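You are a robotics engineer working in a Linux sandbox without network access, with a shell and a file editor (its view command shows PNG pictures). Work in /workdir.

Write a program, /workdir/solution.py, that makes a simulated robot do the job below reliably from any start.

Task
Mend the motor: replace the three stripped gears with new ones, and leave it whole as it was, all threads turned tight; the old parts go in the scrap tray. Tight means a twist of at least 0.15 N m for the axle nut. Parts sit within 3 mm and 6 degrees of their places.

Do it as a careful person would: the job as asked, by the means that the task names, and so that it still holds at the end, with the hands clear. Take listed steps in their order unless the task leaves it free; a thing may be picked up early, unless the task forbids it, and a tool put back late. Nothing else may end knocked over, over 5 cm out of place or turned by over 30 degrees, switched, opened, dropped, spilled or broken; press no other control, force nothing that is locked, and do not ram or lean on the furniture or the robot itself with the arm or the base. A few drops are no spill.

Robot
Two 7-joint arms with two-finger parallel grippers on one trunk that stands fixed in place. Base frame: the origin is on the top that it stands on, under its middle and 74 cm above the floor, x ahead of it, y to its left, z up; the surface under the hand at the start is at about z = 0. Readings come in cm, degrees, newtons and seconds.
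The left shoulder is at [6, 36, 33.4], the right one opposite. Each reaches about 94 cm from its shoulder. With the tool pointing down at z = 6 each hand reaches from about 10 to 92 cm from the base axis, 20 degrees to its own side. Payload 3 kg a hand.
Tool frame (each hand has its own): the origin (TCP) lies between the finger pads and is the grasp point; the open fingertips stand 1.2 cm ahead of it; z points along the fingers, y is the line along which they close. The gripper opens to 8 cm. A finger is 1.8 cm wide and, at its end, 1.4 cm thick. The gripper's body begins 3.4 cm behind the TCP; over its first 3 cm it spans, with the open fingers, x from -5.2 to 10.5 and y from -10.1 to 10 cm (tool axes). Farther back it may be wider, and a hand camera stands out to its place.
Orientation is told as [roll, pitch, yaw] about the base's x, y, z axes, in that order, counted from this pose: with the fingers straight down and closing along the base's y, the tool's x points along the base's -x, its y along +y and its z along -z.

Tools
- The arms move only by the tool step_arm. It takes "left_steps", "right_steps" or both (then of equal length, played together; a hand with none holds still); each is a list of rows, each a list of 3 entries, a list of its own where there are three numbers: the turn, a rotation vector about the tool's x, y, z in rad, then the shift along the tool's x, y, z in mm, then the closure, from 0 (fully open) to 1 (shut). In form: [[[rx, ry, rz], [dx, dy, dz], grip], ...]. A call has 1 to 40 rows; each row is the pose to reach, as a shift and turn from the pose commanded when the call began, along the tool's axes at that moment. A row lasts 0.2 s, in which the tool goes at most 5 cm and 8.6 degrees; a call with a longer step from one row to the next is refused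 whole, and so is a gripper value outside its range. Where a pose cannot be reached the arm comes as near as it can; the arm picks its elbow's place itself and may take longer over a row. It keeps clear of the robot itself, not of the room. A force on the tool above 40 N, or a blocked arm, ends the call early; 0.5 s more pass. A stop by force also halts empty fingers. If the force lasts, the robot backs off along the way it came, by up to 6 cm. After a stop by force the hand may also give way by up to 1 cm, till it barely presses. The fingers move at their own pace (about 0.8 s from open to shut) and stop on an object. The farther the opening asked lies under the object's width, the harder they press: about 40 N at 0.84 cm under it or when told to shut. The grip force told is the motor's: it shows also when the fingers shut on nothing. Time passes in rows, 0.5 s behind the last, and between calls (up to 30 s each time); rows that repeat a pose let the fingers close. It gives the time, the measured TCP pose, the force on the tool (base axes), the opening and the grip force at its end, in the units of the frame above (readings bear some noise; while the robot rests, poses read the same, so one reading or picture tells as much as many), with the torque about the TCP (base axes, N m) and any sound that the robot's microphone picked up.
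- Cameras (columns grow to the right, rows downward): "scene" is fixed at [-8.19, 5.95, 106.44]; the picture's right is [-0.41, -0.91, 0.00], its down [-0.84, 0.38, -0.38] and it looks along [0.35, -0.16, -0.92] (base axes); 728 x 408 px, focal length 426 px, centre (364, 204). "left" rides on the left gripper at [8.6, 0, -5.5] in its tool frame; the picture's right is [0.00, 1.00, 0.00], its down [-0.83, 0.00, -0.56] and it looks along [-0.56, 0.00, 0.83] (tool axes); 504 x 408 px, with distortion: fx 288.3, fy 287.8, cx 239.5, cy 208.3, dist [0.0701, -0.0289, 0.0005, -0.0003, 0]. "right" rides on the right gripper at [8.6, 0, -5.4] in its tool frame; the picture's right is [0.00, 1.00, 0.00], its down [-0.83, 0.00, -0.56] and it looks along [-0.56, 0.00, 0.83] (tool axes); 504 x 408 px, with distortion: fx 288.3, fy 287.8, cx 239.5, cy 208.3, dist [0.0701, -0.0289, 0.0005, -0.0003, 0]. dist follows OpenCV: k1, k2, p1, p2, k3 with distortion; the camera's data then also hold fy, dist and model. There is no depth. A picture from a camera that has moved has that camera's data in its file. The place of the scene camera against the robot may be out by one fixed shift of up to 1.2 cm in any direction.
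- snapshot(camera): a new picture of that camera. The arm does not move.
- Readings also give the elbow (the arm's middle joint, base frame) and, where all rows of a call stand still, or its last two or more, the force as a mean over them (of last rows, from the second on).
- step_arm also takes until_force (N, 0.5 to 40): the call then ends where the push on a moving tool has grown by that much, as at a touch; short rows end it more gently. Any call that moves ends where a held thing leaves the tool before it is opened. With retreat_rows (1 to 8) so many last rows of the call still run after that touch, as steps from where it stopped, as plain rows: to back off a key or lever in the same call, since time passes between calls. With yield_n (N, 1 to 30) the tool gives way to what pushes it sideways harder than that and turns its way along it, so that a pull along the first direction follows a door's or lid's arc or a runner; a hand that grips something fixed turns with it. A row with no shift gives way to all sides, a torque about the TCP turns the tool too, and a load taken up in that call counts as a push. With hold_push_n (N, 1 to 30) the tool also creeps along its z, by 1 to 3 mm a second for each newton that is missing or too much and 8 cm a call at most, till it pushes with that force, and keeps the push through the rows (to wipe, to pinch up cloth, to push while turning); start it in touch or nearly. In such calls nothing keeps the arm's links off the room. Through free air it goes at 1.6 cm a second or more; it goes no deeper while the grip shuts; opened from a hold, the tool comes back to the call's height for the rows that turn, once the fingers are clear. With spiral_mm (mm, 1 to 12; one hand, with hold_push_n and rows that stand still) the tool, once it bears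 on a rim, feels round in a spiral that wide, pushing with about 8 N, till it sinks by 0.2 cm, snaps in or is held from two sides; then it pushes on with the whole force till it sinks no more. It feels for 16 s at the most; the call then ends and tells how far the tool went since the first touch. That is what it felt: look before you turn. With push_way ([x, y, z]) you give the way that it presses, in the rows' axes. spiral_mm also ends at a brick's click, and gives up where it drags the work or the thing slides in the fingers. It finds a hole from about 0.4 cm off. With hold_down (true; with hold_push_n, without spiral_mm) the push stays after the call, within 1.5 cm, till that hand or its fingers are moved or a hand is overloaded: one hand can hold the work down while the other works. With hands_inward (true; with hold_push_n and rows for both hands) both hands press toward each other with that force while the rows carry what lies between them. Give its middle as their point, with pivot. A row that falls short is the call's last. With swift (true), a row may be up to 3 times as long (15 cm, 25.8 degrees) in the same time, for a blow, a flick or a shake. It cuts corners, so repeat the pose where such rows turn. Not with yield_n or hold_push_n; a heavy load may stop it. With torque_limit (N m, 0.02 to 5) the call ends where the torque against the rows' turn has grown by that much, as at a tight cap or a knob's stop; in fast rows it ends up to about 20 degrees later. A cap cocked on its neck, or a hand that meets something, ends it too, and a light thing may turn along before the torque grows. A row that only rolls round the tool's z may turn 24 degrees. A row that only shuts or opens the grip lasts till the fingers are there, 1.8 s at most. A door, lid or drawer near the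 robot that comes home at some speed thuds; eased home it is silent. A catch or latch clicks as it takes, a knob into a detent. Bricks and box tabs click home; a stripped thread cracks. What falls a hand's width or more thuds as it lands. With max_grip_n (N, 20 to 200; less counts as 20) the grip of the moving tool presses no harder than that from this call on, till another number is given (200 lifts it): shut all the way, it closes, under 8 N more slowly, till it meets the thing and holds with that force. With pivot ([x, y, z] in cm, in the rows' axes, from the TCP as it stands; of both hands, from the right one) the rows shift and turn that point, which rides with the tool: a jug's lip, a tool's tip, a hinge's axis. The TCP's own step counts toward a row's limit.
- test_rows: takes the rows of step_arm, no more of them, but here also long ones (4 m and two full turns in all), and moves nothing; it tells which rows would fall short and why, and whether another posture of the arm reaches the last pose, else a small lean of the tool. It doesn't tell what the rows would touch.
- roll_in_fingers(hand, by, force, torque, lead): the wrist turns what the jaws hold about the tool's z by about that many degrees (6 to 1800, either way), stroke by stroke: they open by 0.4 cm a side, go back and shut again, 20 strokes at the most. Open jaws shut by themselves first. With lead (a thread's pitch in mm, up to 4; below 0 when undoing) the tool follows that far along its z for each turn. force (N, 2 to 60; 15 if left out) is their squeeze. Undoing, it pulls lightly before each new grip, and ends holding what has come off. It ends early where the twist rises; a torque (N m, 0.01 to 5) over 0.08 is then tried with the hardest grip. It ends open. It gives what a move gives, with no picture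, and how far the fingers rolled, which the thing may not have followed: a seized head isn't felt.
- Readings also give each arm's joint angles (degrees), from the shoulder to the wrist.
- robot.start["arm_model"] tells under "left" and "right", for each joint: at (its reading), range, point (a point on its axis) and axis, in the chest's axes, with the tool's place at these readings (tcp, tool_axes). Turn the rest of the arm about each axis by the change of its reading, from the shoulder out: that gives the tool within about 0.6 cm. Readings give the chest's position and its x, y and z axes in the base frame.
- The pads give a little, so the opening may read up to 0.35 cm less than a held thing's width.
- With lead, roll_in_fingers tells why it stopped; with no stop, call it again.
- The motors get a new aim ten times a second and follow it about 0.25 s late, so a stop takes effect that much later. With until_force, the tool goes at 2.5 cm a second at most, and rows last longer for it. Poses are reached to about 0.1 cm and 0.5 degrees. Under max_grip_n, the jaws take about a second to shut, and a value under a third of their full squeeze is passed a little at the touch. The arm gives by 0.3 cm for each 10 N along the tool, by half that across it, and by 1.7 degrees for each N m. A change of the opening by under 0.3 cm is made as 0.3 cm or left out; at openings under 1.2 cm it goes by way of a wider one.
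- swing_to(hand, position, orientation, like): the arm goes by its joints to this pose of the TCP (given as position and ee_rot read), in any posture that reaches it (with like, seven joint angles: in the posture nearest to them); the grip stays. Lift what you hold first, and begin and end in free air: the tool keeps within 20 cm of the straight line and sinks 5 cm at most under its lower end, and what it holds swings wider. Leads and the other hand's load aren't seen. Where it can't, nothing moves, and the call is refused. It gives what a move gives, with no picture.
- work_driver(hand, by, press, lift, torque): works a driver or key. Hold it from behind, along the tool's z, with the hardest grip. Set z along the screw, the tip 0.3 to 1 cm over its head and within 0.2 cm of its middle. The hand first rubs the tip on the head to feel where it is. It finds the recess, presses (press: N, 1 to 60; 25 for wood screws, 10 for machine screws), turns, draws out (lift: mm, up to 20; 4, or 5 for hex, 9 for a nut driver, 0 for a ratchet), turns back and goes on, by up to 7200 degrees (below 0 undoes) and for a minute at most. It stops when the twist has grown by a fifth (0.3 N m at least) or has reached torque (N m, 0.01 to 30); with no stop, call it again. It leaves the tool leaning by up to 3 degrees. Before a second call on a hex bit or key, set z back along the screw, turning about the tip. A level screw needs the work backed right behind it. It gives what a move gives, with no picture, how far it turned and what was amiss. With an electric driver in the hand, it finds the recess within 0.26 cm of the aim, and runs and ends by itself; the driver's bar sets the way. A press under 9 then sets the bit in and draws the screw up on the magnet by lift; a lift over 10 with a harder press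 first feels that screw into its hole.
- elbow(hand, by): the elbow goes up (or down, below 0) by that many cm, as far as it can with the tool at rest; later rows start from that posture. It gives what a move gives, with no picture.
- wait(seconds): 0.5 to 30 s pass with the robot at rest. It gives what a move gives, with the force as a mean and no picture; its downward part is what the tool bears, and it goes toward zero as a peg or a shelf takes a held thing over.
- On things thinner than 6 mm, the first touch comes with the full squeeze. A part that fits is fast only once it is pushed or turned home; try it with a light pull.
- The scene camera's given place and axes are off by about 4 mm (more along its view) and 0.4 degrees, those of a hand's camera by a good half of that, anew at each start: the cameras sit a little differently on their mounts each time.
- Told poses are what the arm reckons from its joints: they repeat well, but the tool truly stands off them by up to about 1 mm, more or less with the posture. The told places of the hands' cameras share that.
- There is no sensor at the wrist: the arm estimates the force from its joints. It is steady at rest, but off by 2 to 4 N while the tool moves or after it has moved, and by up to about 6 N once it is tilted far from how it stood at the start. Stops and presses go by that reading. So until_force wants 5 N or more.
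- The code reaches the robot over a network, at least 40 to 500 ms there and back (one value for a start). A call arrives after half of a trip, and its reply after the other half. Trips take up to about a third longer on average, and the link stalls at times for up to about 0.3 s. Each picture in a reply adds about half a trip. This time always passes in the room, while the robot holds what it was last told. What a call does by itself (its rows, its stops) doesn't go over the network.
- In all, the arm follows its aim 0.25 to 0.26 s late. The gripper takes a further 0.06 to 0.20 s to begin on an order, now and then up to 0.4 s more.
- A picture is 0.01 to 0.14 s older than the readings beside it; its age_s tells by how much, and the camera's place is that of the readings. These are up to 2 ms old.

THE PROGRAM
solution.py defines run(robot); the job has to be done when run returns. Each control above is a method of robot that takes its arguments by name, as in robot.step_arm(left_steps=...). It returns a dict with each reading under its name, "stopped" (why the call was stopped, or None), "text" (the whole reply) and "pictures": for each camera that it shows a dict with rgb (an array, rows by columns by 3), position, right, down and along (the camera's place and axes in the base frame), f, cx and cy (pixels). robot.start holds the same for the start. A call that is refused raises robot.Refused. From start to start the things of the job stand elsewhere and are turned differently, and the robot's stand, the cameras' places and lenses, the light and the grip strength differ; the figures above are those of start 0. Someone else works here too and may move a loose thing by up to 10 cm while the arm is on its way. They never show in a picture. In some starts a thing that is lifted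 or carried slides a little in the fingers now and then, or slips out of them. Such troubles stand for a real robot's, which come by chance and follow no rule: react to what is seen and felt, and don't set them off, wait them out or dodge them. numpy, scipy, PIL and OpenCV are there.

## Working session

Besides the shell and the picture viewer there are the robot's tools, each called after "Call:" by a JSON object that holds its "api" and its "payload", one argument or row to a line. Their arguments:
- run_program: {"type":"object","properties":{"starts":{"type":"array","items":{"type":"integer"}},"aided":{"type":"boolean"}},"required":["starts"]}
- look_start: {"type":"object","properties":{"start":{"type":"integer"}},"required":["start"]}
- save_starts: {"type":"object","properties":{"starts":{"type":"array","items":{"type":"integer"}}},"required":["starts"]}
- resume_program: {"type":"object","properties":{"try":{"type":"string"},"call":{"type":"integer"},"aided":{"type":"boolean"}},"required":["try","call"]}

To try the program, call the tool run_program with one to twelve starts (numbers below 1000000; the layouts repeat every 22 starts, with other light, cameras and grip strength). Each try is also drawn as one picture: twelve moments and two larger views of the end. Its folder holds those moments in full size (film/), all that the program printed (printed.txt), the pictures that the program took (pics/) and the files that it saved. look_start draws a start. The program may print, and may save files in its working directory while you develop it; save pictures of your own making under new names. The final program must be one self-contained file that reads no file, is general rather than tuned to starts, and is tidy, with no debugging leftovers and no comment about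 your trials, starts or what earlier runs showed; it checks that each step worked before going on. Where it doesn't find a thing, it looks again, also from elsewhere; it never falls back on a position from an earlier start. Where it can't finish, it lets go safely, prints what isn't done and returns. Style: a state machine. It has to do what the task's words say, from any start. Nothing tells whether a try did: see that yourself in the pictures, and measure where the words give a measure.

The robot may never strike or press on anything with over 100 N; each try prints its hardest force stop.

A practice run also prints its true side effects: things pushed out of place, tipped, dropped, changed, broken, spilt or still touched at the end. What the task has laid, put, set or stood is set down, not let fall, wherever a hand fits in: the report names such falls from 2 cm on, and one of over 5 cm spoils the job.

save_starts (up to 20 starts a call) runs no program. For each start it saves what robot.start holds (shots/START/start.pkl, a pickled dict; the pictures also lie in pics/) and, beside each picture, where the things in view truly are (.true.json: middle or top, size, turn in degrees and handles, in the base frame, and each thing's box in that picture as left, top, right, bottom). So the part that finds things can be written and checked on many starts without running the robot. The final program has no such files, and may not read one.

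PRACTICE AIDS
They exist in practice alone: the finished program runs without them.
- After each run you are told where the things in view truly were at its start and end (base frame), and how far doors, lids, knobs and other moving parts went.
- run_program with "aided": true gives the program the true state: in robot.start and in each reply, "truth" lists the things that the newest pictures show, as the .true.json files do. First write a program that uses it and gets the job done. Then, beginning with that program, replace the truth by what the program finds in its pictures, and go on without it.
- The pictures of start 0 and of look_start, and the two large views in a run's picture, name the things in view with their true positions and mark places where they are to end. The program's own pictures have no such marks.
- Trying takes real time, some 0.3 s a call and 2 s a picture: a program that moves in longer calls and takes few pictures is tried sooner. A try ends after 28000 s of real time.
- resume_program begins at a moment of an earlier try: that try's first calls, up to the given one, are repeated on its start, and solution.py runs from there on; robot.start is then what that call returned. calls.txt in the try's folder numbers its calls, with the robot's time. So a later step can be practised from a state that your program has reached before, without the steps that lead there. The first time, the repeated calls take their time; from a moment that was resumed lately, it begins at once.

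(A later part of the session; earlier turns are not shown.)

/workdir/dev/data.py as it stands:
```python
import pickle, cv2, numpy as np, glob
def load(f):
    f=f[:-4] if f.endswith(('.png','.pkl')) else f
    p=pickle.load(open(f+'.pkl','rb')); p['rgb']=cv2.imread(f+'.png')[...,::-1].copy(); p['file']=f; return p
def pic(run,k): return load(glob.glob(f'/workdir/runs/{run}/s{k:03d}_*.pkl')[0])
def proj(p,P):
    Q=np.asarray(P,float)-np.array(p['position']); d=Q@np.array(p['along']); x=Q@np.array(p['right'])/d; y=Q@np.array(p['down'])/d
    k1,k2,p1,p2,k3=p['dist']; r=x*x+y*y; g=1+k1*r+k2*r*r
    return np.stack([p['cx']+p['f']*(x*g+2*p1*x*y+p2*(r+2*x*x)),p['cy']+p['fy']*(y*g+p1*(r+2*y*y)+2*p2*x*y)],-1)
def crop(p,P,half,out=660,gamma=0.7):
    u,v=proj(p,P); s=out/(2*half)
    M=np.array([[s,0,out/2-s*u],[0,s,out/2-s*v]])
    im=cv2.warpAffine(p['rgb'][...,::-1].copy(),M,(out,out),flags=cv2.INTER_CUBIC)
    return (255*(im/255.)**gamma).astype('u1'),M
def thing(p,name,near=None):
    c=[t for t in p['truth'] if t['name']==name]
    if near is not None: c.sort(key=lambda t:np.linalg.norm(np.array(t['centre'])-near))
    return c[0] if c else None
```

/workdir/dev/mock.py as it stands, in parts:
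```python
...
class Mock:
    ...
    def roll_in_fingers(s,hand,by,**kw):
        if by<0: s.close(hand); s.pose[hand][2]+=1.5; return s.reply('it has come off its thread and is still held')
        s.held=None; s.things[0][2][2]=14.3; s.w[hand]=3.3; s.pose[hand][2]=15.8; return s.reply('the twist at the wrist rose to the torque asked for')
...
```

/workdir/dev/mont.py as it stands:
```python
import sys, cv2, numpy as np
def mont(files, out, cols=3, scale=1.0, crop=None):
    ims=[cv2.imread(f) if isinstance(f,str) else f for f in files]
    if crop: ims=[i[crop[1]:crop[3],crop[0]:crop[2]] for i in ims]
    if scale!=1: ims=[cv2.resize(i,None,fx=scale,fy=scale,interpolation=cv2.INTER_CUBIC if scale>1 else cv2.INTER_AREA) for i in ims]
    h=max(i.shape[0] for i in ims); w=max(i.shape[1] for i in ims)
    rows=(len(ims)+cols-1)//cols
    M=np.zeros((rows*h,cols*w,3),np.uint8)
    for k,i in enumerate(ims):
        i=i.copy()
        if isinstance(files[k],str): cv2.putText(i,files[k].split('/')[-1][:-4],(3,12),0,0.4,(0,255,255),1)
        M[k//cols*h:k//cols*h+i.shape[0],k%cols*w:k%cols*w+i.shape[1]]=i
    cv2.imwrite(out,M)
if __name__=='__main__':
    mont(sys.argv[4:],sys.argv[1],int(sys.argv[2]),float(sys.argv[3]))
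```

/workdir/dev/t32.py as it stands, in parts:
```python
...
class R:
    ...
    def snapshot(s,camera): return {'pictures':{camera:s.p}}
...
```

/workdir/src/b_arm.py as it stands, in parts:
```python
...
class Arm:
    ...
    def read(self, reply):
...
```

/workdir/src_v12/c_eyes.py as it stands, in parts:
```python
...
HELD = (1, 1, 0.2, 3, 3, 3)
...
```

```bash
cd /workdir && sed -n 262,570p src/d_job.py
```

```text
    def parking(self, part):
        """Spots on the bare table for a part, each with a yaw of the hand, the best first."""
        arm, kind = self.arm, part.kind
        spots = np.stack(np.meshgrid(np.arange(20, 70, 2.0), np.arange(-70, 71, 2.0), [0.5]), -1).reshape(-1, 3)
        around = np.min([gap(spots) for gap in [self.bench.room, *self.obstacles()]], 0) - kind.radius
        if self.shell.in_motor and part is not self.shell:
            around = np.minimum(around, distance(spots, self.shell_spot) - SHELL.radius - kind.radius - 1)
        usable = (around > 1.2) & (abs(distance(spots, arm.shoulder) - 45) < 17)
        points, found = hand_points(kind.width + 1.4), []
        for spot, free in zip(spots[usable], around[usable]):
            hemmed_in = 1.5 * max(0, 17 - leaflet_wedge(self.leaflet)(spot)) + 2.5 * max(0, 17 - self.bench.wall(spot))
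            cost = distance(spot, self.axle) + hemmed_in + max(0, 5 - free)
            for turn in (-60, -30, 0, 30, 60) if kind.lean else (0, 45, 90):
                hand = grip_pose(kind, pose_at(spot, 0), bearing(spot[:2] - arm.shoulder) - arm.side * turn, kind.lean)
                room = min(free, self.gaps(points, hand)[1:].min(), self.clutter_gap(points, hand) + 0.5)
                if room > 1:
                    found.append((cost + 6 * max(0, 3 - room) + 3 * cramp(arm, hand), (spot[:2], hand[5])))
        return cheapest_first(found)

    # ------------------------------------------------ seeing

    def seek(self, what, shape, guess, reach, lookouts, count=1, turn=180.0):
        """Looks from one place after another till that many of a thing are seen."""
        for xy, yaw in lookouts:
            view = self.look_from(xy, yaw)
            found = locate(view, shape, guess, reach, turn=turn)
            if len(found) >= count:
                return view, [pose for _, pose in found[:count]]
        raise Setback(f'{what} not found')

    def may_be(self, view, part, point):
        """Whether what the view shows at a point is neither another part nor a picture on the leaflet."""
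        for other in self.parts:
            alike = SHELL not in (part.kind, other.kind) and (other.kind is part.kind or not other.in_motor)
            if other is not part and other.pose is not None and alike:
                gap = np.linalg.norm(view.pixels(other.kind.middle(other.pose)) - view.pixels(point)) / view.scale(point)
                if gap < np.clip(0.8 * other.kind.radius, 1.2, 1.7):
                    return False
        return point[2] > 0 and leaflet_wedge(self.leaflet)(np.linspace(point, view.camera[:3, 3])).min() > -0.5

    def in_the_open(self, kind, point):
        """Whether nothing but bare table is near a part at that point."""
        return min(gap(point) for gap in [self.bench.room, *self.obstacles()]) > kind.radius + 0.5

    def may_rest(self, kind, pose):
        """Whether a part at that pose is neither inside something nor in the air."""
        middle, lowest = kind.middle(pose), kind.lowest(pose)
        inside = kind not in (SHELL, PLATE) and min(gap(middle) for gap in self.obstacles()) < 0.25
        return lowest > -0.6 and not inside and not (lowest > 0.7 and self.in_the_open(kind, middle))

    def sightings(self, view, part, guess, reach):
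        """The poses at which the view shows the part lying loose and upright, the likeliest first."""
        found = [pose for _, pose in locate(view, SHAPES[part.kind], pose_at(guess, guess[2]), reach)
                 if self.may_be(view, part, part.kind.middle(pose))]
        return [by_lettering(view, pose, self.lettering) for pose in found] if part.kind is SHELL else found

    def clues(self, view, part):
        """Points where the view shows something like the part, on any surface it may have fallen on, the best first.
        A gear that has slipped over the motor may also lean on a pin right there."""
        kind, here = part.kind, self.arm.pose
        tops = [SHELL.seat + SHELL_DECK] if self.shell.in_motor else [OLD_GEAR.seat, SUN_TOP, PIN_TOP]
        low = [(here, 0, 24), *[(peg, BOARD_TOP, 3.8) for peg in self.pegs]]
        high = [(peg, PEG_SEAT, 2) for peg in self.pegs] + [(self.axle, z, 7) for z in tops]
        if not self.shell.in_motor and part is not self.shell:
            high.append((self.shell.pose, SHELL_DECK, 6))
        found = [(1 + score, kind.middle(pose)) for xy, z, reach in low + high if distance(xy, here) < 24 + reach
                 for score, pose in locate(view, SHAPES[kind], pose_at(xy, z), reach)]
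        if part.pin is not None and part.fallen and distance(part.pose, self.axle) < 6:
            found.append((1, np.r_[part.pose[:2], SUN_TOP]))
        if kind not in (SHELL, PLATE):
            found += [hit for xy, z, reach in low for hit in patches(view, kind, pose_at(xy, z + kind.height / 2), reach)
                      if z or self.bench.room(hit[1]) > -1 or self.in_tray(hit[1])]
        return [point for _, point in distinct(found, 1.2) if self.may_be(view, part, point)]

    def examine(self, part, point, seen_from):
        """Looks closely from two sides. The pose of the part, however it lies near the point, or None."""
        kind, views = part.kind, []
        for _ in range(2):
            try:
                views.append(self.look_at(point, kind.height / 2 + np.array([6, 9, 12, 17, 23]), [view.yaw for view in views]))
            except Setback:
                if not views:
                    return None
                views.append(seen_from)
        score, pose = tumbled(views, kind, point, [self.axle_solid], toward=seen_from.camera[:3, 3])
        print('  . EXAMINE', point, score, pose)  # dev
        middle = kind.middle(pose)
        alone = self.in_the_open(kind, middle)
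        if (score < ALL_ROUND[kind].enough * (0.7 if alone else 1) or not self.may_rest(kind, pose)
                or not all(self.may_be(view, part, middle) for view in views)):
            return None
        if slant(frame(pose)) < (30 if alone else 12 if kind is NUT else 5):
            pose = pose_at(middle, 0.0 if alone else max(0.0, middle[2] - kind.height / 2), pose[5])
        return by_lettering(views[1], pose, self.lettering) if kind is SHELL else pose

    def in_tray(self, point):
        along, across, z = local(self.tray, point[:3])
        return abs(along) < TRAY_SIZE[0] / 2 - 0.8 and abs(across) < TRAY_SIZE[1] / 2 - 0.8 and z < TRAY_RIM

    @property
    def axle_solid(self):
        return pose_at(self.axle, 0), (0.65, SUN_TOP, AXLE_TOP)

    def seen_in_motor(self, part, view=None):
        """The pose of a part on its axle or pin, or None."""
        view = view or View(self.arm)
        pose = on_post(view, part.kind, part.home, [self.axle_solid])
        return by_lettering(view, pose, self.lettering) if part.kind is SHELL and pose is not None else pose

    def sits(self, part, pose):
        period = 360 if part.kind is SHELL else SHAPES[part.kind].period
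        return (abs(pose[2] - part.kind.seat) < 0.28
                and (part.kind not in (SHELL, PLATE) or abs(wrap(pose[5] - part.home[5], period)) < 4))

    def measure_held(self):
        """Finds how the part sits in the fingers. False if the picture leaves that in doubt."""
        if slant(self.held) > 50:
            return True
        kind, hand, view = self.part.kind, frame(self.arm.pose), View(self.arm)
        guess = pose_of(hand @ self.held)
        score, seen = 1.0, in_fingers(view, kind, guess)
        if seen is None:
            self.arm.set_opening(0)     # notices if the fingers are empty by now
            score, seen = tumbled([view], kind, kind.middle(guess))
            print('TUMBLED IN HAND', score, seen)  # dev
        if score > ALL_ROUND[kind].enough:
            print('  . HELD', pose_of(self.held), pose_of(np.linalg.inv(hand) @ frame(seen)))  # dev
            self.held = np.linalg.inv(hand) @ frame(seen)
        return score > 1.5 * ALL_ROUND[kind].enough

    # ------------------------------------------------ states: getting to know the bench

    def find_motor(self):
        if self.axle is None:
            self.arms['right'].rest()
            self.arm.move(at_height(self.arm.pose, LOOKOUT), pose_at([38, 0], LOOKOUT, -60))
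        lookouts = [([26, 0], 180), ([30, 15], 180), ([30, -15], 180), ([30, 0], 0)]
        _, (motor,) = self.seek('motor', CLOSED_MOTOR, pose_at([24, 0], SHELL.seat), 30, lookouts)
        self.axle = motor[:2]
        if distance(self.axle, self.arm.shoulder) < 31:
            self.arm.move(pose_at([40, 10], LOOKOUT, 0))
            self.arm.rest()
            self.arm = self.arms['right']
            self.arm.move(pose_at([40, -20], LOOKOUT + 4, 0), pose_at([36, 0], LOOKOUT, 0))
        return self.survey

    def survey(self):
        """Finds the things round the motor, then the motor's exact place together with the camera's."""
        side, axle = self.arm.side, self.axle
        behind = [(axle + [13, aside], 180) for aside in (0, 12, -12)]
        wide, _ = self.seek('new gears', SHAPES[NEW_GEAR], pose_at(axle + [8, 0], PEG_SEAT), 40, behind, count=3)
        ahead = [(axle + [14, aside], 0) for aside in (0, 8, -8)]
        front, (self.leaflet,) = self.seek('leaflet', LEAFLET, pose_at(axle + [20, 0], 0), 14, ahead, turn=27)
        beside = self.look_from(axle + [24, 38 * side], 0)
        close = [self.look_from(axle, yaw * side + 5 * self.setbacks, z) for yaw, z in ((-30, 23), (-210, 23), (-120, CRUISE))]
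        home = calibrate(close, CLOSED_MOTOR, pose_at(axle, SHELL.seat))
        home = refine([*close, wide], CLOSED_MOTOR, home, LYING, with_mount=True)
        if min(likeness(view, CLOSED_MOTOR, home) for view in close) < 0.4:
            raise Setback('the pictures of the motor do not agree')
        self.axle, self.lettering = home[:2], sum(lettering(view, home) for view in close)
        for part in (self.nut, self.spacer, self.shell):
            part.home = part.pose = at_height(home, part.kind.seat)

        gears = [pose for _, pose in locate(wide, SHAPES[NEW_GEAR], pose_at(axle + [8, 0], PEG_SEAT), 40)]
        for part, pose in zip(self.new, sorted(gears[:3], key=lambda gear: distance(gear, axle))):
            part.pose = pose
        self.pegs = [part.pose[:2] for part in self.new]
        trays = locate(wide, TRAY, pose_at(axle + [8, 0], 0), 36)
        self.tray = trays[0][1] if trays else self.seek('scrap tray', TRAY, pose_at(axle + [8, 0], 0), 45, behind[1:])[1][0]
        self.bench = Bench([wide, front, beside])
        spots = self.parking(self.shell)
        if not spots:
            raise Setback('no room on the table')
        self.shell_spot = spots[0][0]
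        print('  . SURVEY', home, self.arm.mount, self.tray, self.leaflet, self.shell_spot)  # dev
        self.look_at_tray()
        return self.next_move

    def inspect_gearing(self):
        """The plate's arms lie on the pins, and each gear meshes with one tooth pointing straight outward."""
        for yaw in (180, -120 * self.arm.side, -60 * self.arm.side):
            view = self.look_from(self.axle + 2 * heading(yaw + 180), yaw, CRUISE + 1)
            seen = on_post(view, PLATE, pose_at(self.axle, PLATE.seat), [self.axle_solid])
            if seen is not None:
                break
        else:
            raise Setback('retaining plate not found')
        self.plate.home = self.plate.pose = pose_at(self.axle, PLATE.seat, seen[5])
        for old, new in zip(self.old, self.new):
            outward = 180 + wrap(seen[5] - 180, 120) + 120 * old.pin
            old.home = old.pose = new.home = pose_at(self.axle + PIN_CIRCLE * heading(outward), OLD_GEAR.seat, outward)
        print('  . GEARING', seen)  # dev
        return self.next_move

    # ------------------------------------------------ states: taking a part

    def next_move(self):
        if self.shell_spot is None:
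            return self.find_motor if self.axle is None else self.survey
        if not self.moves:
            return self.finish
        if self.part.home is None:
            return self.inspect_gearing
        return self.reach_into_motor if self.part.in_motor else self.reach_for_loose_part

    def reach_into_motor(self):
        part = self.part
        self.arm.opening = part.kind.opening
        grips = [raised(grip, part.pose[2] - part.kind.seat) for grip in self.motor_grips(part)]
        self.grip = self.travel(grips, lambda grip: max(CRUISE - grip[2], 2.5))
        return self.grasp

    def reach_for_loose_part(self):
        part, kind = self.part, self.part.kind
        self.arm.opening = kind.width + (1.4 if part.upright else 1.8)
        self.grip = self.travel(self.bench_grips(part), HOVER)
        if not part.upright:
            return self.grasp
        seen = self.sightings(View(self.arm), part, part.pose, 12)
        if not seen:
            return self.search
        before, part.pose = part.pose, min(seen, key=lambda pose: distance(pose, part.pose))
        turn = {NUT: wrap(part.pose[5] - before[5], 60), PLATE: wrap(part.pose[5] - before[5], 120),
                SHELL: wrap(part.pose[5] - before[5])}.get(kind, 0)
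        if distance(part.pose, before) > 1.5 or abs(turn) > 8:
            print('MOVED', kind.name, before, part.pose)  # dev
            self.setbacks += 1
            return self.reach_for_loose_part
        self.grip = grip_pose(kind, part.pose, self.grip[5] + turn, self.grip[4])
        return self.grasp

    def sweep(self, near):
        """Views that between them show the table within reach from two sides, beginning near a place."""
        spots = [np.array([x, self.axle[1] + aside, 0]) for x in (10, 30, 56) for aside in range(-54, 55, 18)]
        spots = [(distance(spot, near), spot) for spot in spots if distance(spot, self.arm.shoulder) < 80]
        spots = [(spot, []) for spot in [np.r_[near[:2], 0], *cheapest_first(spots)]]
        for spot, yaws in spots[:1] + spots + spots[1:]:
            try:
                view = self.look_at(spot, (22, 30, 38), yaws)
            except Setback:
                continue
            yaws.append(view.yaw)
            yield view

    def search(self):
        part = self.part
        self.arm.opening = FULL_OPENING
        self.setbacks += 1
        if distance(part.pose, self.axle) < 9:
            for yaw in -self.arm.side * np.array([120, 210, 30]):
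                seen = self.seen_in_motor(part, self.look_from(self.axle, yaw, CRUISE + 2))
                if seen is not None:
                    print('FOUND in motor', seen)  # dev
                    part.pose, part.in_motor = seen, True
                    return self.move_done if self.destination == self.fit and self.sits(part, seen) else self.next_move
        examined = []
        for view in self.sweep(part.pose):
            for point in self.clues(view, part)[:3]:
                looks = sum(np.linalg.norm(point - other) < 1 for other in examined)
                if looks >= (3 if self.in_the_open(part.kind, point) else 1):
                    continue
                examined.append(point)
                seen = self.examine(part, point, view)
                if seen is None:
                    continue
                print('FOUND', seen)  # dev
                part.pose = seen
                within_reach = bool(self.bench_grips(part))
                scrapped = self.destination == self.scrap and self.in_tray(part.kind.middle(seen))
                if scrapped and not (part.fallen and within_reach and self.setbacks < PATIENCE // 2):
                    return self.move_done
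                if not within_reach:
                    raise Lost(f'{part.kind.name} lies where the hand has no room')
                return self.reach_for_loose_part
        raise Lost(f'{part.kind.name} not found')

    def grasp(self):
        arm, part = self.arm, self.part
        arm.move(raised(self.grip, 2.2), step=1.5)
        arm.feel_to(self.grip, step=0.3)
        if arm.pose[2] > self.grip[2] + 0.25:
            raise Setback('the fingers do not get down to the part')
        if not arm.can_follow([raised(arm.pose, HOVER)]):
            raise Setback('the arm could not lift the part from there')
        if part.kind is NUT and part.in_motor:
            return self.unscrew
        arm.set_opening(0)
        if abs(arm.width - part.kind.width) > (0.3 if part.upright else 1.15):
            if part.in_motor:
                part.pose = part.home
            raise Setback('the fingers did not close on the part')
        return self.lift

    def unscrew(self):
        for _ in range(12):
            stop = self.arm.roll(-1080)
            self.part.pose = pose_at(self.axle, self.arm.pose[2] - NUT.grip_height, self.arm.pose[5])
            if 'come off' in stop:
                return self.lift
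        raise Setback('the nut does not come off')

    def lift(self):
        arm, part, kind = self.arm, self.part, self.part.kind
        self.held = np.linalg.inv(frame(arm.pose)) @ frame(part.pose)
        unscrewed = kind is NUT and part.in_motor
        rise = AXLE_TOP + 1.5 - part.pose[2] if part.in_motor else 5
        part.in_motor = False
        arm.move(raised(arm.pose, 2.5), step=0.5)
```

```bash
cd /workdir && cat src/b_arm.py; sed -n 355,394p runs/045_start408/calls.txt; python3 dev/mont.py /tmp/m408.png 3 1.0 runs/045_start408/pics/389_left.png runs/045_start408/pics/393_left.png runs/045_start408/pics/400_left.png runs/045_start408/pics/405_left.png
```

```text
# ---------------------------------------------------------------- the arms

TOOL_AXES = np.array([-1.0, 1.0, -1.0])
SIDES = {'left': 1, 'right': -1}
SHOULDERS = {name: np.array([6.0, 36.0 * side]) for name, side in SIDES.items()}
SHOULDER_HEIGHT, FOREARM_BULGE = 33.4, 8.8
SPANS = (22.0, 68.5)        # the range between shoulder and wrist, less the bulge
WRIST = np.array([0.0, 0.0, 20.7])
FULL_OPENING = 8.0


class Arm:
    """One arm. Every move is reckoned from the measured pose, which takes out its lag."""

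    def __init__(self, robot, name):
        self.robot, self.name = robot, name
        self.side, self.shoulder = SIDES[name], SHOULDERS[name]
        self.read(robot.start)
        self.opening = self.width
        self.camera_place = carried(np.linalg.inv(frame(self.pose)), np.array(robot.start['pictures'][name]['position']))
        self.mount = np.zeros(6)    # how the camera truly sits, seen from its told place
        self.greys = []             # the colours that the camera has given to the grey fingers

    def read(self, reply):
        def reading(key):
            return np.array(reply[f'{self.name}_{key}'], float)
        self.pose, self.joints = np.r_[reading('position'), reading('ee_rot')], reading('joint angles')
        wrist_yaw = bearing(self.pose[:2] - self.shoulder) + self.side * self.joints[6]
        self.pose[5] = wrist_yaw + wrap(self.pose[5] - wrist_yaw)
        self.width, self.squeeze = reading('grip_width'), reading('grip_force')
        return reply

    def easy_yaw(self, xy):
        """The yaw at which the wrist is in the middle of its range there."""
        return bearing(xy[:2] - self.shoulder) - 40 * self.side

    def yaws(self, xy, near, period=360.0):
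        """The yaws, whole periods from the given one, that the wrist can take there."""
        middle = self.easy_yaw(xy)
        first = middle + wrap(near - middle, period)
        steps = np.arange(-(360 // period), 360 // period + 1)
        return [yaw for yaw in first + period * steps if abs(yaw - middle) < 170]

    def drawn_in(self, pose):
        """The pose, moved toward the shoulder as far as the arm's length asks."""
        wrist = carried(frame(pose), WRIST)
        reach = FOREARM_BULGE + np.sqrt(max(SPANS[1] ** 2 - (wrist[2] - SHOULDER_HEIGHT) ** 2, 0))
        inward = heading(bearing(self.shoulder - wrist[:2]))
        return pose + np.r_[max(distance(wrist, self.shoulder) - reach, 0) * inward, 0, 0, 0, 0]

    def rows(self, poses):
        back = np.linalg.inv(frame(self.pose))
        grip = float(np.clip(1 - self.opening / FULL_OPENING, 0, 1))
        rows, turn = [], np.zeros(3)
        for pose in poses:
            change = back @ frame(pose)
            before, turn = turn, Rotation.from_matrix(change[:3, :3]).as_rotvec()
            if np.linalg.norm(turn - before) > np.pi:
                turn = turn * (1 - 2 * np.pi / np.linalg.norm(turn))
            rows.append([(turn * TOOL_AXES).tolist(), (10 * change[:3, 3] * TOOL_AXES).tolist(), grip])
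        return {f'{self.name}_steps': rows}

    def keeping_hold(self, control, **arguments):
        """Runs a control of the robot and notices if a held part is lost on the way."""
        holding = self.opening == 0 and self.width > 0.6
        reply = self.read(control(**arguments))
        if holding and (self.width < 0.6 or 'left the' in (reply['stopped'] or '')):
            raise Slipped('the part has left the fingers')
        return reply

    def step(self, poses, **options):
        return self.keeping_hold(self.robot.step_arm, **self.rows(poses), **options)

    def can_follow(self, path):
        line = line_through([self.pose, *path], step=100, turn=80)
        return 'every row is in reach' in self.robot.test_rows(**self.rows(line))['text']

    def move(self, *path, step=3.5):
        """Goes through free air."""
        line = line_through([self.pose, *path], step, turn=7.0)
        for first in range(0, len(line), 22):
            reply = self.step(line[first:first + 22])
            if reply['stopped'] or np.linalg.norm(self.pose[:3] - line[:first + 22][-1][:3]) > 1:
                raise Setback(reply['stopped'] or 'a pose is out of reach')

    def feel_to(self, pose, step=0.15, force=7):
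        """Goes slowly till the pose is reached or the hand meets something."""
        step = max(step, np.linalg.norm(pose[:3] - self.pose[:3]) / 36)
        self.step(line_through([self.pose, pose], step, turn=1.5), until_force=force)

    def feel_round(self, width_mm):
        """Presses down lightly and circles till what the hand holds sinks."""
        down = -frame(self.pose)[2, :3] * TOOL_AXES
        self.step([self.pose] * 3, hold_push_n=8, spiral_mm=width_mm, push_way=down.tolist())

    def set_opening(self, opening):
        self.opening = opening
        self.step([self.pose])

    def roll(self, by, **options):
        lead = THREAD_PITCH_MM if by > 0 else -THREAD_PITCH_MM
        reply = self.read(self.robot.roll_in_fingers(hand=self.name, by=by, force=30, lead=lead, **options))
        self.opening = 0 if self.squeeze > 5 else self.width
        return reply['stopped'] or ''

    def unwind(self):
        """Turns the wrist to the middle of its range."""
        self.move(pose_at(self.pose, self.pose[2], self.easy_yaw(self.pose)))

    def swing_to(self, pose, joints):
        self.keeping_hold(self.robot.swing_to, hand=self.name, position=pose[:3].tolist(),
                          orientation=wrap(pose[3:]).tolist(), like=joints)

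    @property
    def twist(self):
        """How far the upper arm has rolled out of the posture with the elbow at the top."""
        return abs(self.joints[2])

    def raise_elbow(self):
        self.keeping_hold(self.robot.elbow, hand=self.name, by=15)

    def untwist(self):
        """Swings the arm, high over the table and away from the wall, into a posture with all its joints far from their ends."""
        spot = self.shoulder + 42 * heading(-35 * self.side)
        high = self.drawn_in(at_height(self.pose, max(self.pose[2], 42)))
        self.step(line_through([self.pose, high, np.r_[min(high[0], spot[0] + 5), high[1:]]], step=2.5, turn=7))
        if self.pose[2] < 24:
            raise Setback('the arm does not get clear of the table')
        self.swing_to(pose_at(spot, 46, self.easy_yaw(spot)), [35, -15, 0, 115, 0, 80, -40])

    def rest(self):
        """Goes up and outward, where it leaves the whole table to the other arm."""
        self.move(at_height(self.pose, max(self.pose[2], 45)))
        self.swing_to(np.array([39, 41 * self.side, 60, -12 * self.side, 0, 0]), [20, -35, -22, 108, 0, 107, 0])


# ---------------------------------------------------------------- clearance

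def hand_points(opening):
    """Points on the outside of the fingers, the gripper's body, its camera and the wrist."""
    def block(xs, ys, zs):
        return np.stack(np.meshgrid(xs, ys, zs), -1).reshape(-1, 3)
    both = np.array([-1, 1])
    around = heading(np.arange(0, 360, 45))
    return np.vstack([
        block([-0.9, 0, 0.9], np.outer(opening / 2 + np.array([0, 0.7, 1.4]), both), [-1.2]),
        block(1.0 * both, (opening / 2 + 1.7) * both, [0.7]),
        block(1.1 * both, (opening / 2 + 2.8) * both, [2.4]),
        block(2.2 * both, np.linspace(-10.1, 10.1, 9), [3.4, 10]),
        block([5.2], 1.7 * both, [4.5, 9]),
        block([-10.5, -8, -5], 2.3 * both, [3.6, 9]),
        *[np.c_[6.5 * around, np.full(8, z)] for z in (12, 19, 26)]])


def table_top(points):
    return points[..., 2] + 3


def post(xy, radius, top):
    return lambda points: np.maximum(distance(points, xy) - radius, points[..., 2] - top)


def tray_walls(pose):
    def gap(points):
        along, across, z = local(pose, points)
        outside = np.maximum(abs(along) - TRAY_SIZE[0] / 2, abs(across) - TRAY_SIZE[1] / 2)
        return np.maximum(abs(outside + 0.2) - 0.3, z - TRAY_RIM)
    return gap


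def board_slab(pegs):
    pose = pose_at(np.mean(pegs, 0), 0, bearing(pegs[-1] - pegs[0]))

    def gap(points):
        along, across, z = local(pose, points)
        return np.max([abs(along) - BOARD_SIZE[0] / 2, abs(across) - BOARD_SIZE[1] / 2, 5 * (z - BOARD_TOP + 0.2)], 0)
    return gap


def leaflet_wedge(pose):
    def gap(points):
        depth, across, z = local(pose, points)
        face = (z - LEAFLET_SLOPE * depth) / np.hypot(1, LEAFLET_SLOPE)
        return np.max([face, abs(across) - LEAFLET_WIDTH / 2, depth - LEAFLET_DEPTH, z - LEAFLET_HEIGHT], 0)
    return gap


def riding(points, poses):
    """Where points that ride with the hand are at each of the poses."""
    turns = Rotation.from_euler('xyz', poses[:, 3:], degrees=True).as_matrix()
    return np.einsum('nij,kj->nki', turns, points) + poses[:, None, :3]


def forearm_points(arm, poses):
    """Points on the forearm's lower end, which bulges out to the right of the way the arm reaches."""
    wrists = riding(WRIST[None], poses)
    offsets = np.stack(np.meshgrid([-14, -FOREARM_BULGE, -4], [-13, -6, 4], [-5.5, 3]), -1).reshape(-1, 3)
    return riding(offsets, np.c_[wrists[:, 0], np.zeros((len(poses), 2)), bearing(wrists[:, 0, :2] - arm.shoulder)])


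def cramp(arm, poses):
    """By how much the wrist comes nearer to its own shoulder, or goes farther from it, than suits the elbow."""
    wrists = riding(WRIST[None], np.atleast_2d(poses))[:, 0]
    span = np.hypot(distance(wrists, arm.shoulder) - FOREARM_BULGE, wrists[:, 2] - SHOULDER_HEIGHT)
    return max(0.0, SPANS[0] - span.min(), span.max() - SPANS[1])
355 740.5 s snapshot
356 741.6 s elbow
357 741.8 s test_rows
358 746.0 s step_arm
359 746.1 s snapshot
360 749.8 s step_arm
361 752.0 s step_arm
362 752.1 s test_rows
363 753.3 s step_arm
364 754.9 s step_arm
365 755.9 s step_arm
366 755.9 s snapshot
367 757.3 s elbow
368 757.6 s test_rows
369 762.8 s step_arm
370 764.0 s step_arm
371 764.1 s snapshot
372 765.5 s step_arm
373 766.5 s step_arm
374 769.4 s step_arm
375 790.5 s roll_in_fingers
376 792.5 s roll_in_fingers
377 794.6 s roll_in_fingers
378 796.7 s roll_in_fingers
379 798.8 s roll_in_fingers
380 800.9 s roll_in_fingers
381 803.0 s roll_in_fingers
382 805.0 s roll_in_fingers
383 807.1 s roll_in_fingers
384 809.2 s roll_in_fingers
385 811.3 s roll_in_fingers
386 813.4 s roll_in_fingers
387 814.3 s step_arm
388 815.5 s step_arm
389 816.4 s elbow
390 816.5 s test_rows
391 819.5 s step_arm
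392 820.3 s step_arm
393 822.5 s step_arm
394 822.5 s test_rows
```

View /tmp/m408.png

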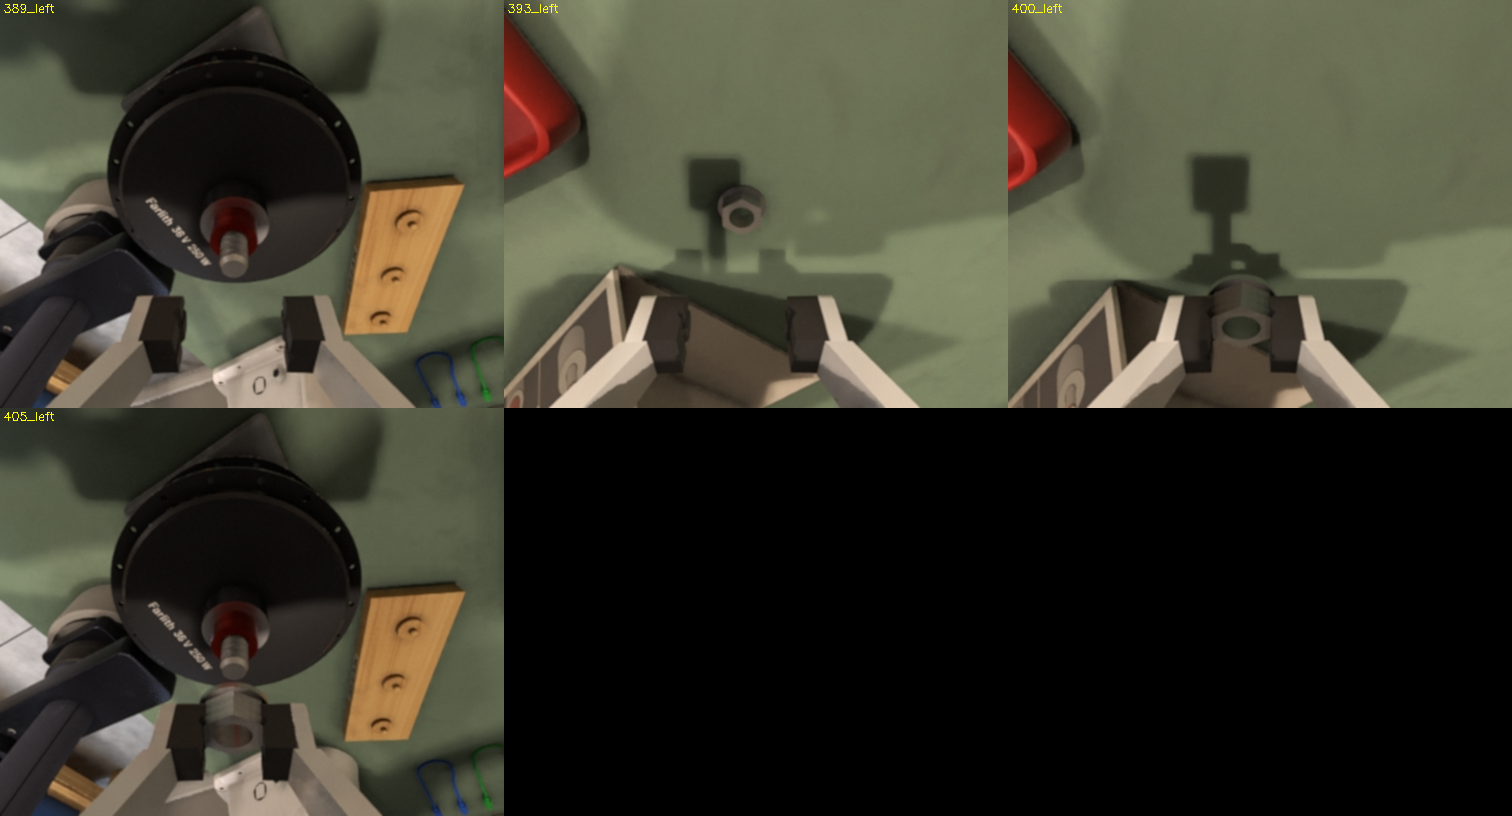

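```bash
cd /workdir && cat > solution.py <<'EOF'
def run(robot):
    print(robot.start['text'])
    r = robot.snapshot(camera='left')
    for k in range(8):
        r = robot.roll_in_fingers(hand='left', by=120, force=30, lead=1.0, torque=0.3)
        print(r['text'][:900])
        r = robot.snapshot(camera='left')
EOF
grep -n "THREAD_PITCH_MM" src/a_head.py; grep -n "^NUT" -A3 src/a_head.py; ls runs | tail -3
```

```text
148:THREAD_PITCH_MM = 1.75
150:NUT = Kind('axle nut', 1.25, 1.2, 14.3, AXLE_TOP, 1.55, 1.9, 3.2, (-4, 4))
151-SPACER = Kind('spacer', 1.1, 1.3, 13.0, AXLE_TOP, 1.35, 2.15, 3.35, (-21, 21), reversible=True)
152-SHELL = Kind('hub shell', 7.0, 8.0, 5.0, AXLE_TOP - 6.0, 7.9, 3.4, 4.6, (-8, 8), keyed=1.2)
153-PLATE = Kind('retaining plate', 4.3, 1.4, 9.6, AXLE_TOP, 1.93, 2.85, 3.75, (-6, 6), keyed=0.7, lean=40)
045_start409
045_start410
045_start411
```

```bash
cd /workdir && cat > solution.py <<'EOF'
def run(robot):
    print(robot.start['text'])
    r = robot.snapshot(camera='left')
    r = robot.roll_in_fingers(hand='left', by=1080, force=30, lead=1.75, torque=0.3)
    print(r['text'][:1200])
    r = robot.snapshot(camera='left')
    r = robot.roll_in_fingers(hand='left', by=1080, force=30, lead=1.75, torque=0.3)
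    print(r['text'][:1200])
    r = robot.snapshot(camera='left')
EOF
```

```text
(no output)
```

Call:
{"api": "resume_program", "payload": {
  "try": "045_start408",
  "call": 374
}}

```text
start 408: the program ran to its end; ended at 793 s after 5 calls; force stops 0; side effects: none; picture: runs/046_start408/film.png
truly, at the start (base frame, cm): planet gear middle [25.3, -13.2, 2.9], turned -115.0 degrees; planet gear middle [22.1, -20.0, 2.9], turned -84.0 degrees; planet gear middle [18.9, -26.7, 2.9], turned -53.0 degrees; hub shell middle [15.0, 2.0, 9.0], turned -90.0 degrees; axle nut middle [15.0, 2.0, 14.9], turned -90.0 degrees; mot scrap top [22.1, 25.6, 0.4], turned -116.0 degrees
truly, at the end (base frame, cm): hub shell middle [15.0, 2.0, 9.0], turned -90.0 degrees; axle spacer middle [15.0, 2.0, 13.7], turned -44.0 degrees; axle nut middle [17.8, 4.8, 12.5], turned 138.0 degrees; stripped gear middle [22.4, 23.0, 1.0], turned -31.0 degrees; stripped gear middle [27.2, 28.3, 1.0], turned -30.0 degrees; hub motor core middle [15.0, 2.0, 8.0], turned -90.0 degrees; gear board middle [22.1, -19.9, 1.5], turned -115.0 degrees; scrap tray middle [22.1, 25.6, 1.5], turned -116.0 degrees; hub motor leaflet middle [45.1, 2.6, 13.3], turned -93.0 degrees
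t: 769.4
left_position: [15.23, 2.48, 17.53]
left_ee_rot: [-0.1, 2.3, -120.0]
left_force: [0.4, 1.2, -0.6]
left_torque: [-0.05, 0.04, -0.12]
left_grip_width: 1.83
left_grip_force: 41.8
left_joint angles: [91.4, -17.8, -18.4, 163.5, -12.3, 35.8, -36.0]
left_elbow: [8.71, 38.11, 65.91]
right_position: [39.05, -40.98, 59.95]
right_ee_rot: [11.8, 0.0, 0.0]
right_force: [-0.1, -0.9, -2.9]
right_torque: [0.19, -0.11, 0.09]
right_grip_width: 8.01
right_grip_force: 0.0
right_joint angles: [16.3, -36.2, -19.5, 111.0, 0.4, 103.6, 0.4]
right_elbow: [-5.09, -42.11, 63.5]
left joints allow a turn about the tool's z of: [210.0, -170.0]
chest position: [-0.0, 0.02, 33.39]
chest axes: [[1.0, 0.0, 0.0], [0.0, 1.0, 0.0], [0.0, 0.0, 1.0]]
stopped in row 11 (left hand): the force on the tool changed by as much as was asked; the commanded pose now lies on the row's line, as far along as the tool got
t: 790.6
left_position: [15.17, 2.44, 17.2]
left_ee_rot: [-0.6, 2.4, -130.0]
left_force: [1.3, 0.9, 0.4]
left_mean force: [1.36, 0.98, 0.58]
left_torque: [-0.2, 0.18, -0.2]
left_grip_width: 0.0
left_grip_force: 20.8
left_joint angles: [89.3, -16.9, -15.9, 163.6, -10.8, 35.1, -46.8]
left_elbow: [8.22, 37.6, 65.9]
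right_position: [39.05, -40.98, 59.96]
right_ee_rot: [11.8, 0.0, 0.0]
right_force: [0.9, -0.7, -3.0]
right_mean force: [0.88, -0.64, -2.87]
right_torque: [0.2, -0.05, 0.12]
right_grip_width: 8.01
right_grip_force: 0.1
right_joint angles: [16.3, -36.2, -19.5, 111.0, 0.4, 103.6, 0.4]
right_elbow: [-5.09, -42.11, 63.5]
chest position: [-0.0, 0.02, 33.39]
chest axes: [[1.0, 0.0, 0.0], [0.0, 1.0, 0.0], [0.0, 0.0, 1.0]]
fingers rolled: 190.0
strokes: 2
stopped: the grip shut on nothing
t: 792.8
left_position: [15.17, 2.44, 17.2]
left_ee_rot: [-0.6, 2.4, -130.0]
left_force: [1.5, 1.0, 0.6]
left_mean force: [1.35, 0.99, 0.59]
left_torque: [-0.22, 0.21, -0.2]
left_grip_width: 0.0
left_grip_force: 21.1
left_joint angles: [89.3, -16.9, -15.9, 163.6, -10.8, 35.1, -46.8]
left_elbow: [8.22, 37.6, 65.9]
right_position: [39.05, -40.98, 59.96]
right_ee_rot: [11.8, 0.0, 0.0]
right_force: [0.8, -0.6, -2.9]
right_mean force: [0.86, -0.64, -2.88]
right_torque: [0.19, -0.05, 0.1]
right_grip_width: 8.01
right_grip_force: 0.0
right_joint angles: [16.3, -36.2, -19.5, 111.0, 0.4, 103.6, 0.4]
right_elbow: [-5.09, -42.11, 63.5]
chest position: [-0.0, 0.02, 33.39]
chest axes: [[1.0, 0.0, 0.0], [0.0, 1.0, 0.0], [0.0, 0.0, 1.0]]
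fingers rolled: 0.0
strokes: 0
stopped: the jaws are shut, and hold nothing
```

```bash
cd /workdir && for d in runs/03[3-9]_* runs/04[0-4]_*; do python3 - "$d" <<'EOF'
import sys,re
d=sys.argv[1]
try: L=open(d+'/printed.txt').read().split('\n')
except: sys.exit()
for i,l in enumerate(L):
    if 'STATE screw_on' in l:
        h=[x for x in L[max(0,i-40):i] if '. HELD' in x]
        r=[x for x in L[i:i+40] if '. ROLL' in x]
        if h:
            nums=re.findall(r'-?\d+\.?\d*(?:e-?\d+)?',h[-1].split('HELD')[1])
            print(d[5:], [round(float(x),2) for x in nums[6:11]], len(r), r[0][:60] if r else '')
EOF
done | awk '{print}' | sort -t'[' -k2 -n | cut -c1-110 | (head -14; echo ...; tail -14)
```

```text
...
```

```bash
cd /workdir && ls runs/045_start409/pics/*left.png | tail -8; ls runs/045_start407/pics/*left.png | tail -6; cat dev/jb.py; cat dev/t67.py
```

```text
runs/045_start409/pics/396_left.png
runs/045_start409/pics/400_left.png
runs/045_start409/pics/408_left.png
runs/045_start409/pics/413_left.png
runs/045_start409/pics/420_left.png
runs/045_start409/pics/424_left.png
runs/045_start409/pics/435_left.png
runs/045_start409/pics/439_left.png
runs/045_start407/pics/415_left.png
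runs/045_start407/pics/419_left.png
runs/045_start407/pics/427_left.png
runs/045_start407/pics/432_left.png
runs/045_start407/pics/443_left.png
runs/045_start407/pics/447_left.png
"""offline Job with the scene of a run"""
import sys, types, pickle, glob, re, time, numpy as np, cv2
sys.path.insert(0,'/workdir/dev')
from data import *; from mont import mont
S=types.ModuleType('S'); sys.modules['S']=S
exec(compile('\n\n'.join(open('/workdir/src/'+f).read() for f in ('a_head.py','b_arm.py','c_eyes.py','d_job.py')),'S','exec'),S.__dict__)
np.set_printoptions(precision=2,suppress=True,linewidth=200)
class R:
    start=pickle.load(open('/workdir/shots/0/start.pkl','rb')); Refused=KeyError
    def snapshot(s,camera): return {'pictures':{camera:s.p}}
def view(job,p):
    job.robot.p=p; a=job.arm; a.pose=np.r_[p['tcp'],p['ee']]; a.width=p['width']; v=S.View(a); v.p=p; return v
def job(run):
    j=S.Job(R()); line=[l for l in open(f'/workdir/runs/{run}/log.txt') if 'SURVEY' in l][-1]
    home,mount,tray,leaf,spot=[np.array(x.split(),float) for x in re.findall(r'\[([^]]*)\]',line)]
    fs=sorted(glob.glob(f'/workdir/runs/{run}/s*_survey_*.pkl'))[-6:]; ps=[load(f) for f in fs]
    j.arm=j.arms[ps[0]['cam']]; j.arm.mount=mount; j.arm.camera_place=np.mean([S.carried(np.linalg.inv(S.frame(np.r_[p['tcp'],p['ee']])),np.array(p['position'])) for p in ps],0); j.axle=home[:2]; j.tray=tray; j.leaflet=leaf; j.shell_spot=spot
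    vs=[view(j,p) for p in ps]; j.bench=S.Bench(vs[:3]); j.lettering=sum(S.lettering(v,home) for v in vs[3:])
    for part in (j.nut,j.spacer,j.shell): part.home=part.pose=S.at_height(home,part.kind.seat)
    g=[pose for _,pose in S.locate(vs[0],S.SHAPES[S.NEW_GEAR],S.pose_at(j.axle+[8,0],S.PEG_SEAT),40)][:3]
    j.pegs=[x[:2] for x in g]
    return j
def opened(j):
    for part in (j.nut,j.spacer,j.shell,j.plate): part.in_motor=False; part.pose=None
    j.shell.pose=S.pose_at(j.shell_spot,0)
    for k in range(3):
        out=180+120*k; j.old[k].home=j.new[k].home=S.pose_at(j.axle+S.PIN_CIRCLE*S.heading(out),8.3,out)
import sys,os; sys.path.insert(0,'/workdir/dev')
from jb import *
for run in sys.argv[1:]:
    j=job(run); out=[]
    j.shell_spot=j.parking(j.shell)[0][0]
    for part in (j.nut,j.spacer,j.shell,j.plate):
        j.moves=[(part,j.set_aside)]; part.in_motor=False; part.pose=None
        sp=j.parking(part); spot,yaw=sp[0]; part.pose=S.pose_at(spot,0); out.append((spot-[0,round(j.axle[1])]).astype(int).tolist())
    print(run,j.arm.name,'m',round(j.axle[1]),'edge',j.bench.far_edge,'leaf',j.leaflet[[0,1,5]].round(),out)
```

```bash
cd /workdir && cat > dev/t70.py <<'EOF'
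import sys,re,glob
rows=[]
for d in sorted(glob.glob('runs/0[2-4]*_start*')):
    try: L=open(d+'/log.txt').read().split('\n')
    except: continue
    for i,l in enumerate(L):
        if 'STATE screw_on' in l:
            h=[x for x in L[max(0,i-60):i] if '. HELD' in x]
            r=[x for x in L[i:i+60] if '. ROLL' in x]
            if h:
                b=re.findall(r'\[([^]]*)\]',h[-1])
                if len(b)<2: continue
                v=[round(float(x),2) for x in b[1].split()]
                rows.append((v[0],v[1],v[2],v[3],v[4],d[5:],len(r),r[0].split('ROLL')[1][:50] if r else ''))
rows.sort()
print(len(rows))
for r in rows[:10]+rows[-10:]: print(r)
EOF
python3 dev/t70.py; python3 dev/mont.py /tmp/m.png 3 1.0 runs/045_start408/pics/405_left.png runs/045_start407/pics/432_left.png runs/045_start409/pics/424_left.png
```

```text
142
(-0.16, -0.03, -1.6, 0.14, -0.32, '036_start246', 3, '  16.41')
(-0.13, -0.03, -1.63, -0.2, 0.21, '036_start250', 3, '  16.59')
(-0.12, -0.02, -1.5, 0.26, 0.15, '028_start172', 3, '  16.43')
(-0.1, 0.05, -1.54, 0.3, 0.1, '037_start254', 3, '  16.43')
(-0.09, -0.03, -1.56, -0.2, -0.09, '038_start268', 3, '  16.45')
(-0.09, -0.01, -1.46, -0.19, 0.35, '035_start225', 3, '  16.29')
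(-0.08, -0.04, -1.58, 0.0, -0.0, '035_start226', 3, '  16.43')
(-0.08, 0.02, -1.54, 0.3, -0.1, '028_start180', 3, '  16.31')
(-0.07, -0.03, -1.58, -0.04, 0.09, '027_start163', 3, '  16.61')
(-0.07, 0.0, -1.58, 0.02, -0.22, '036_start241', 3, '  16.4')
(0.09, -0.03, -1.56, -0.19, 0.2, '033_start201', 3, '  16.41')
(0.09, -0.01, -1.58, 0.04, 0.14, '034_start159', 3, '  16.51')
(0.09, -0.0, -1.61, 0.09, 0.05, '040_start279', 3, '  16.6')
(0.11, -0.05, -1.57, 0.12, -0.39, '037_start260', 3, '  16.71')
(0.11, -0.03, -1.59, 0.09, 0.05, '033_start210', 4, '  16.38')
(0.11, 0.01, -1.89, 1.3, 0.5, '041_start288', 3, '  16.74')
(0.11, 0.03, -1.59, 0.29, -0.29, '033_start193', 3, '  16.46')
(0.12, -0.03, -1.47, -0.1, -0.29, '037_start256', 3, '  16.46')
(0.26, 0.02, -1.92, 0.35, 0.52, '028_start164', 3, '  17.11')
(0.31, 0.08, -1.88, -0.67, 1.12, '031_start190', 3, '  17.03')
```

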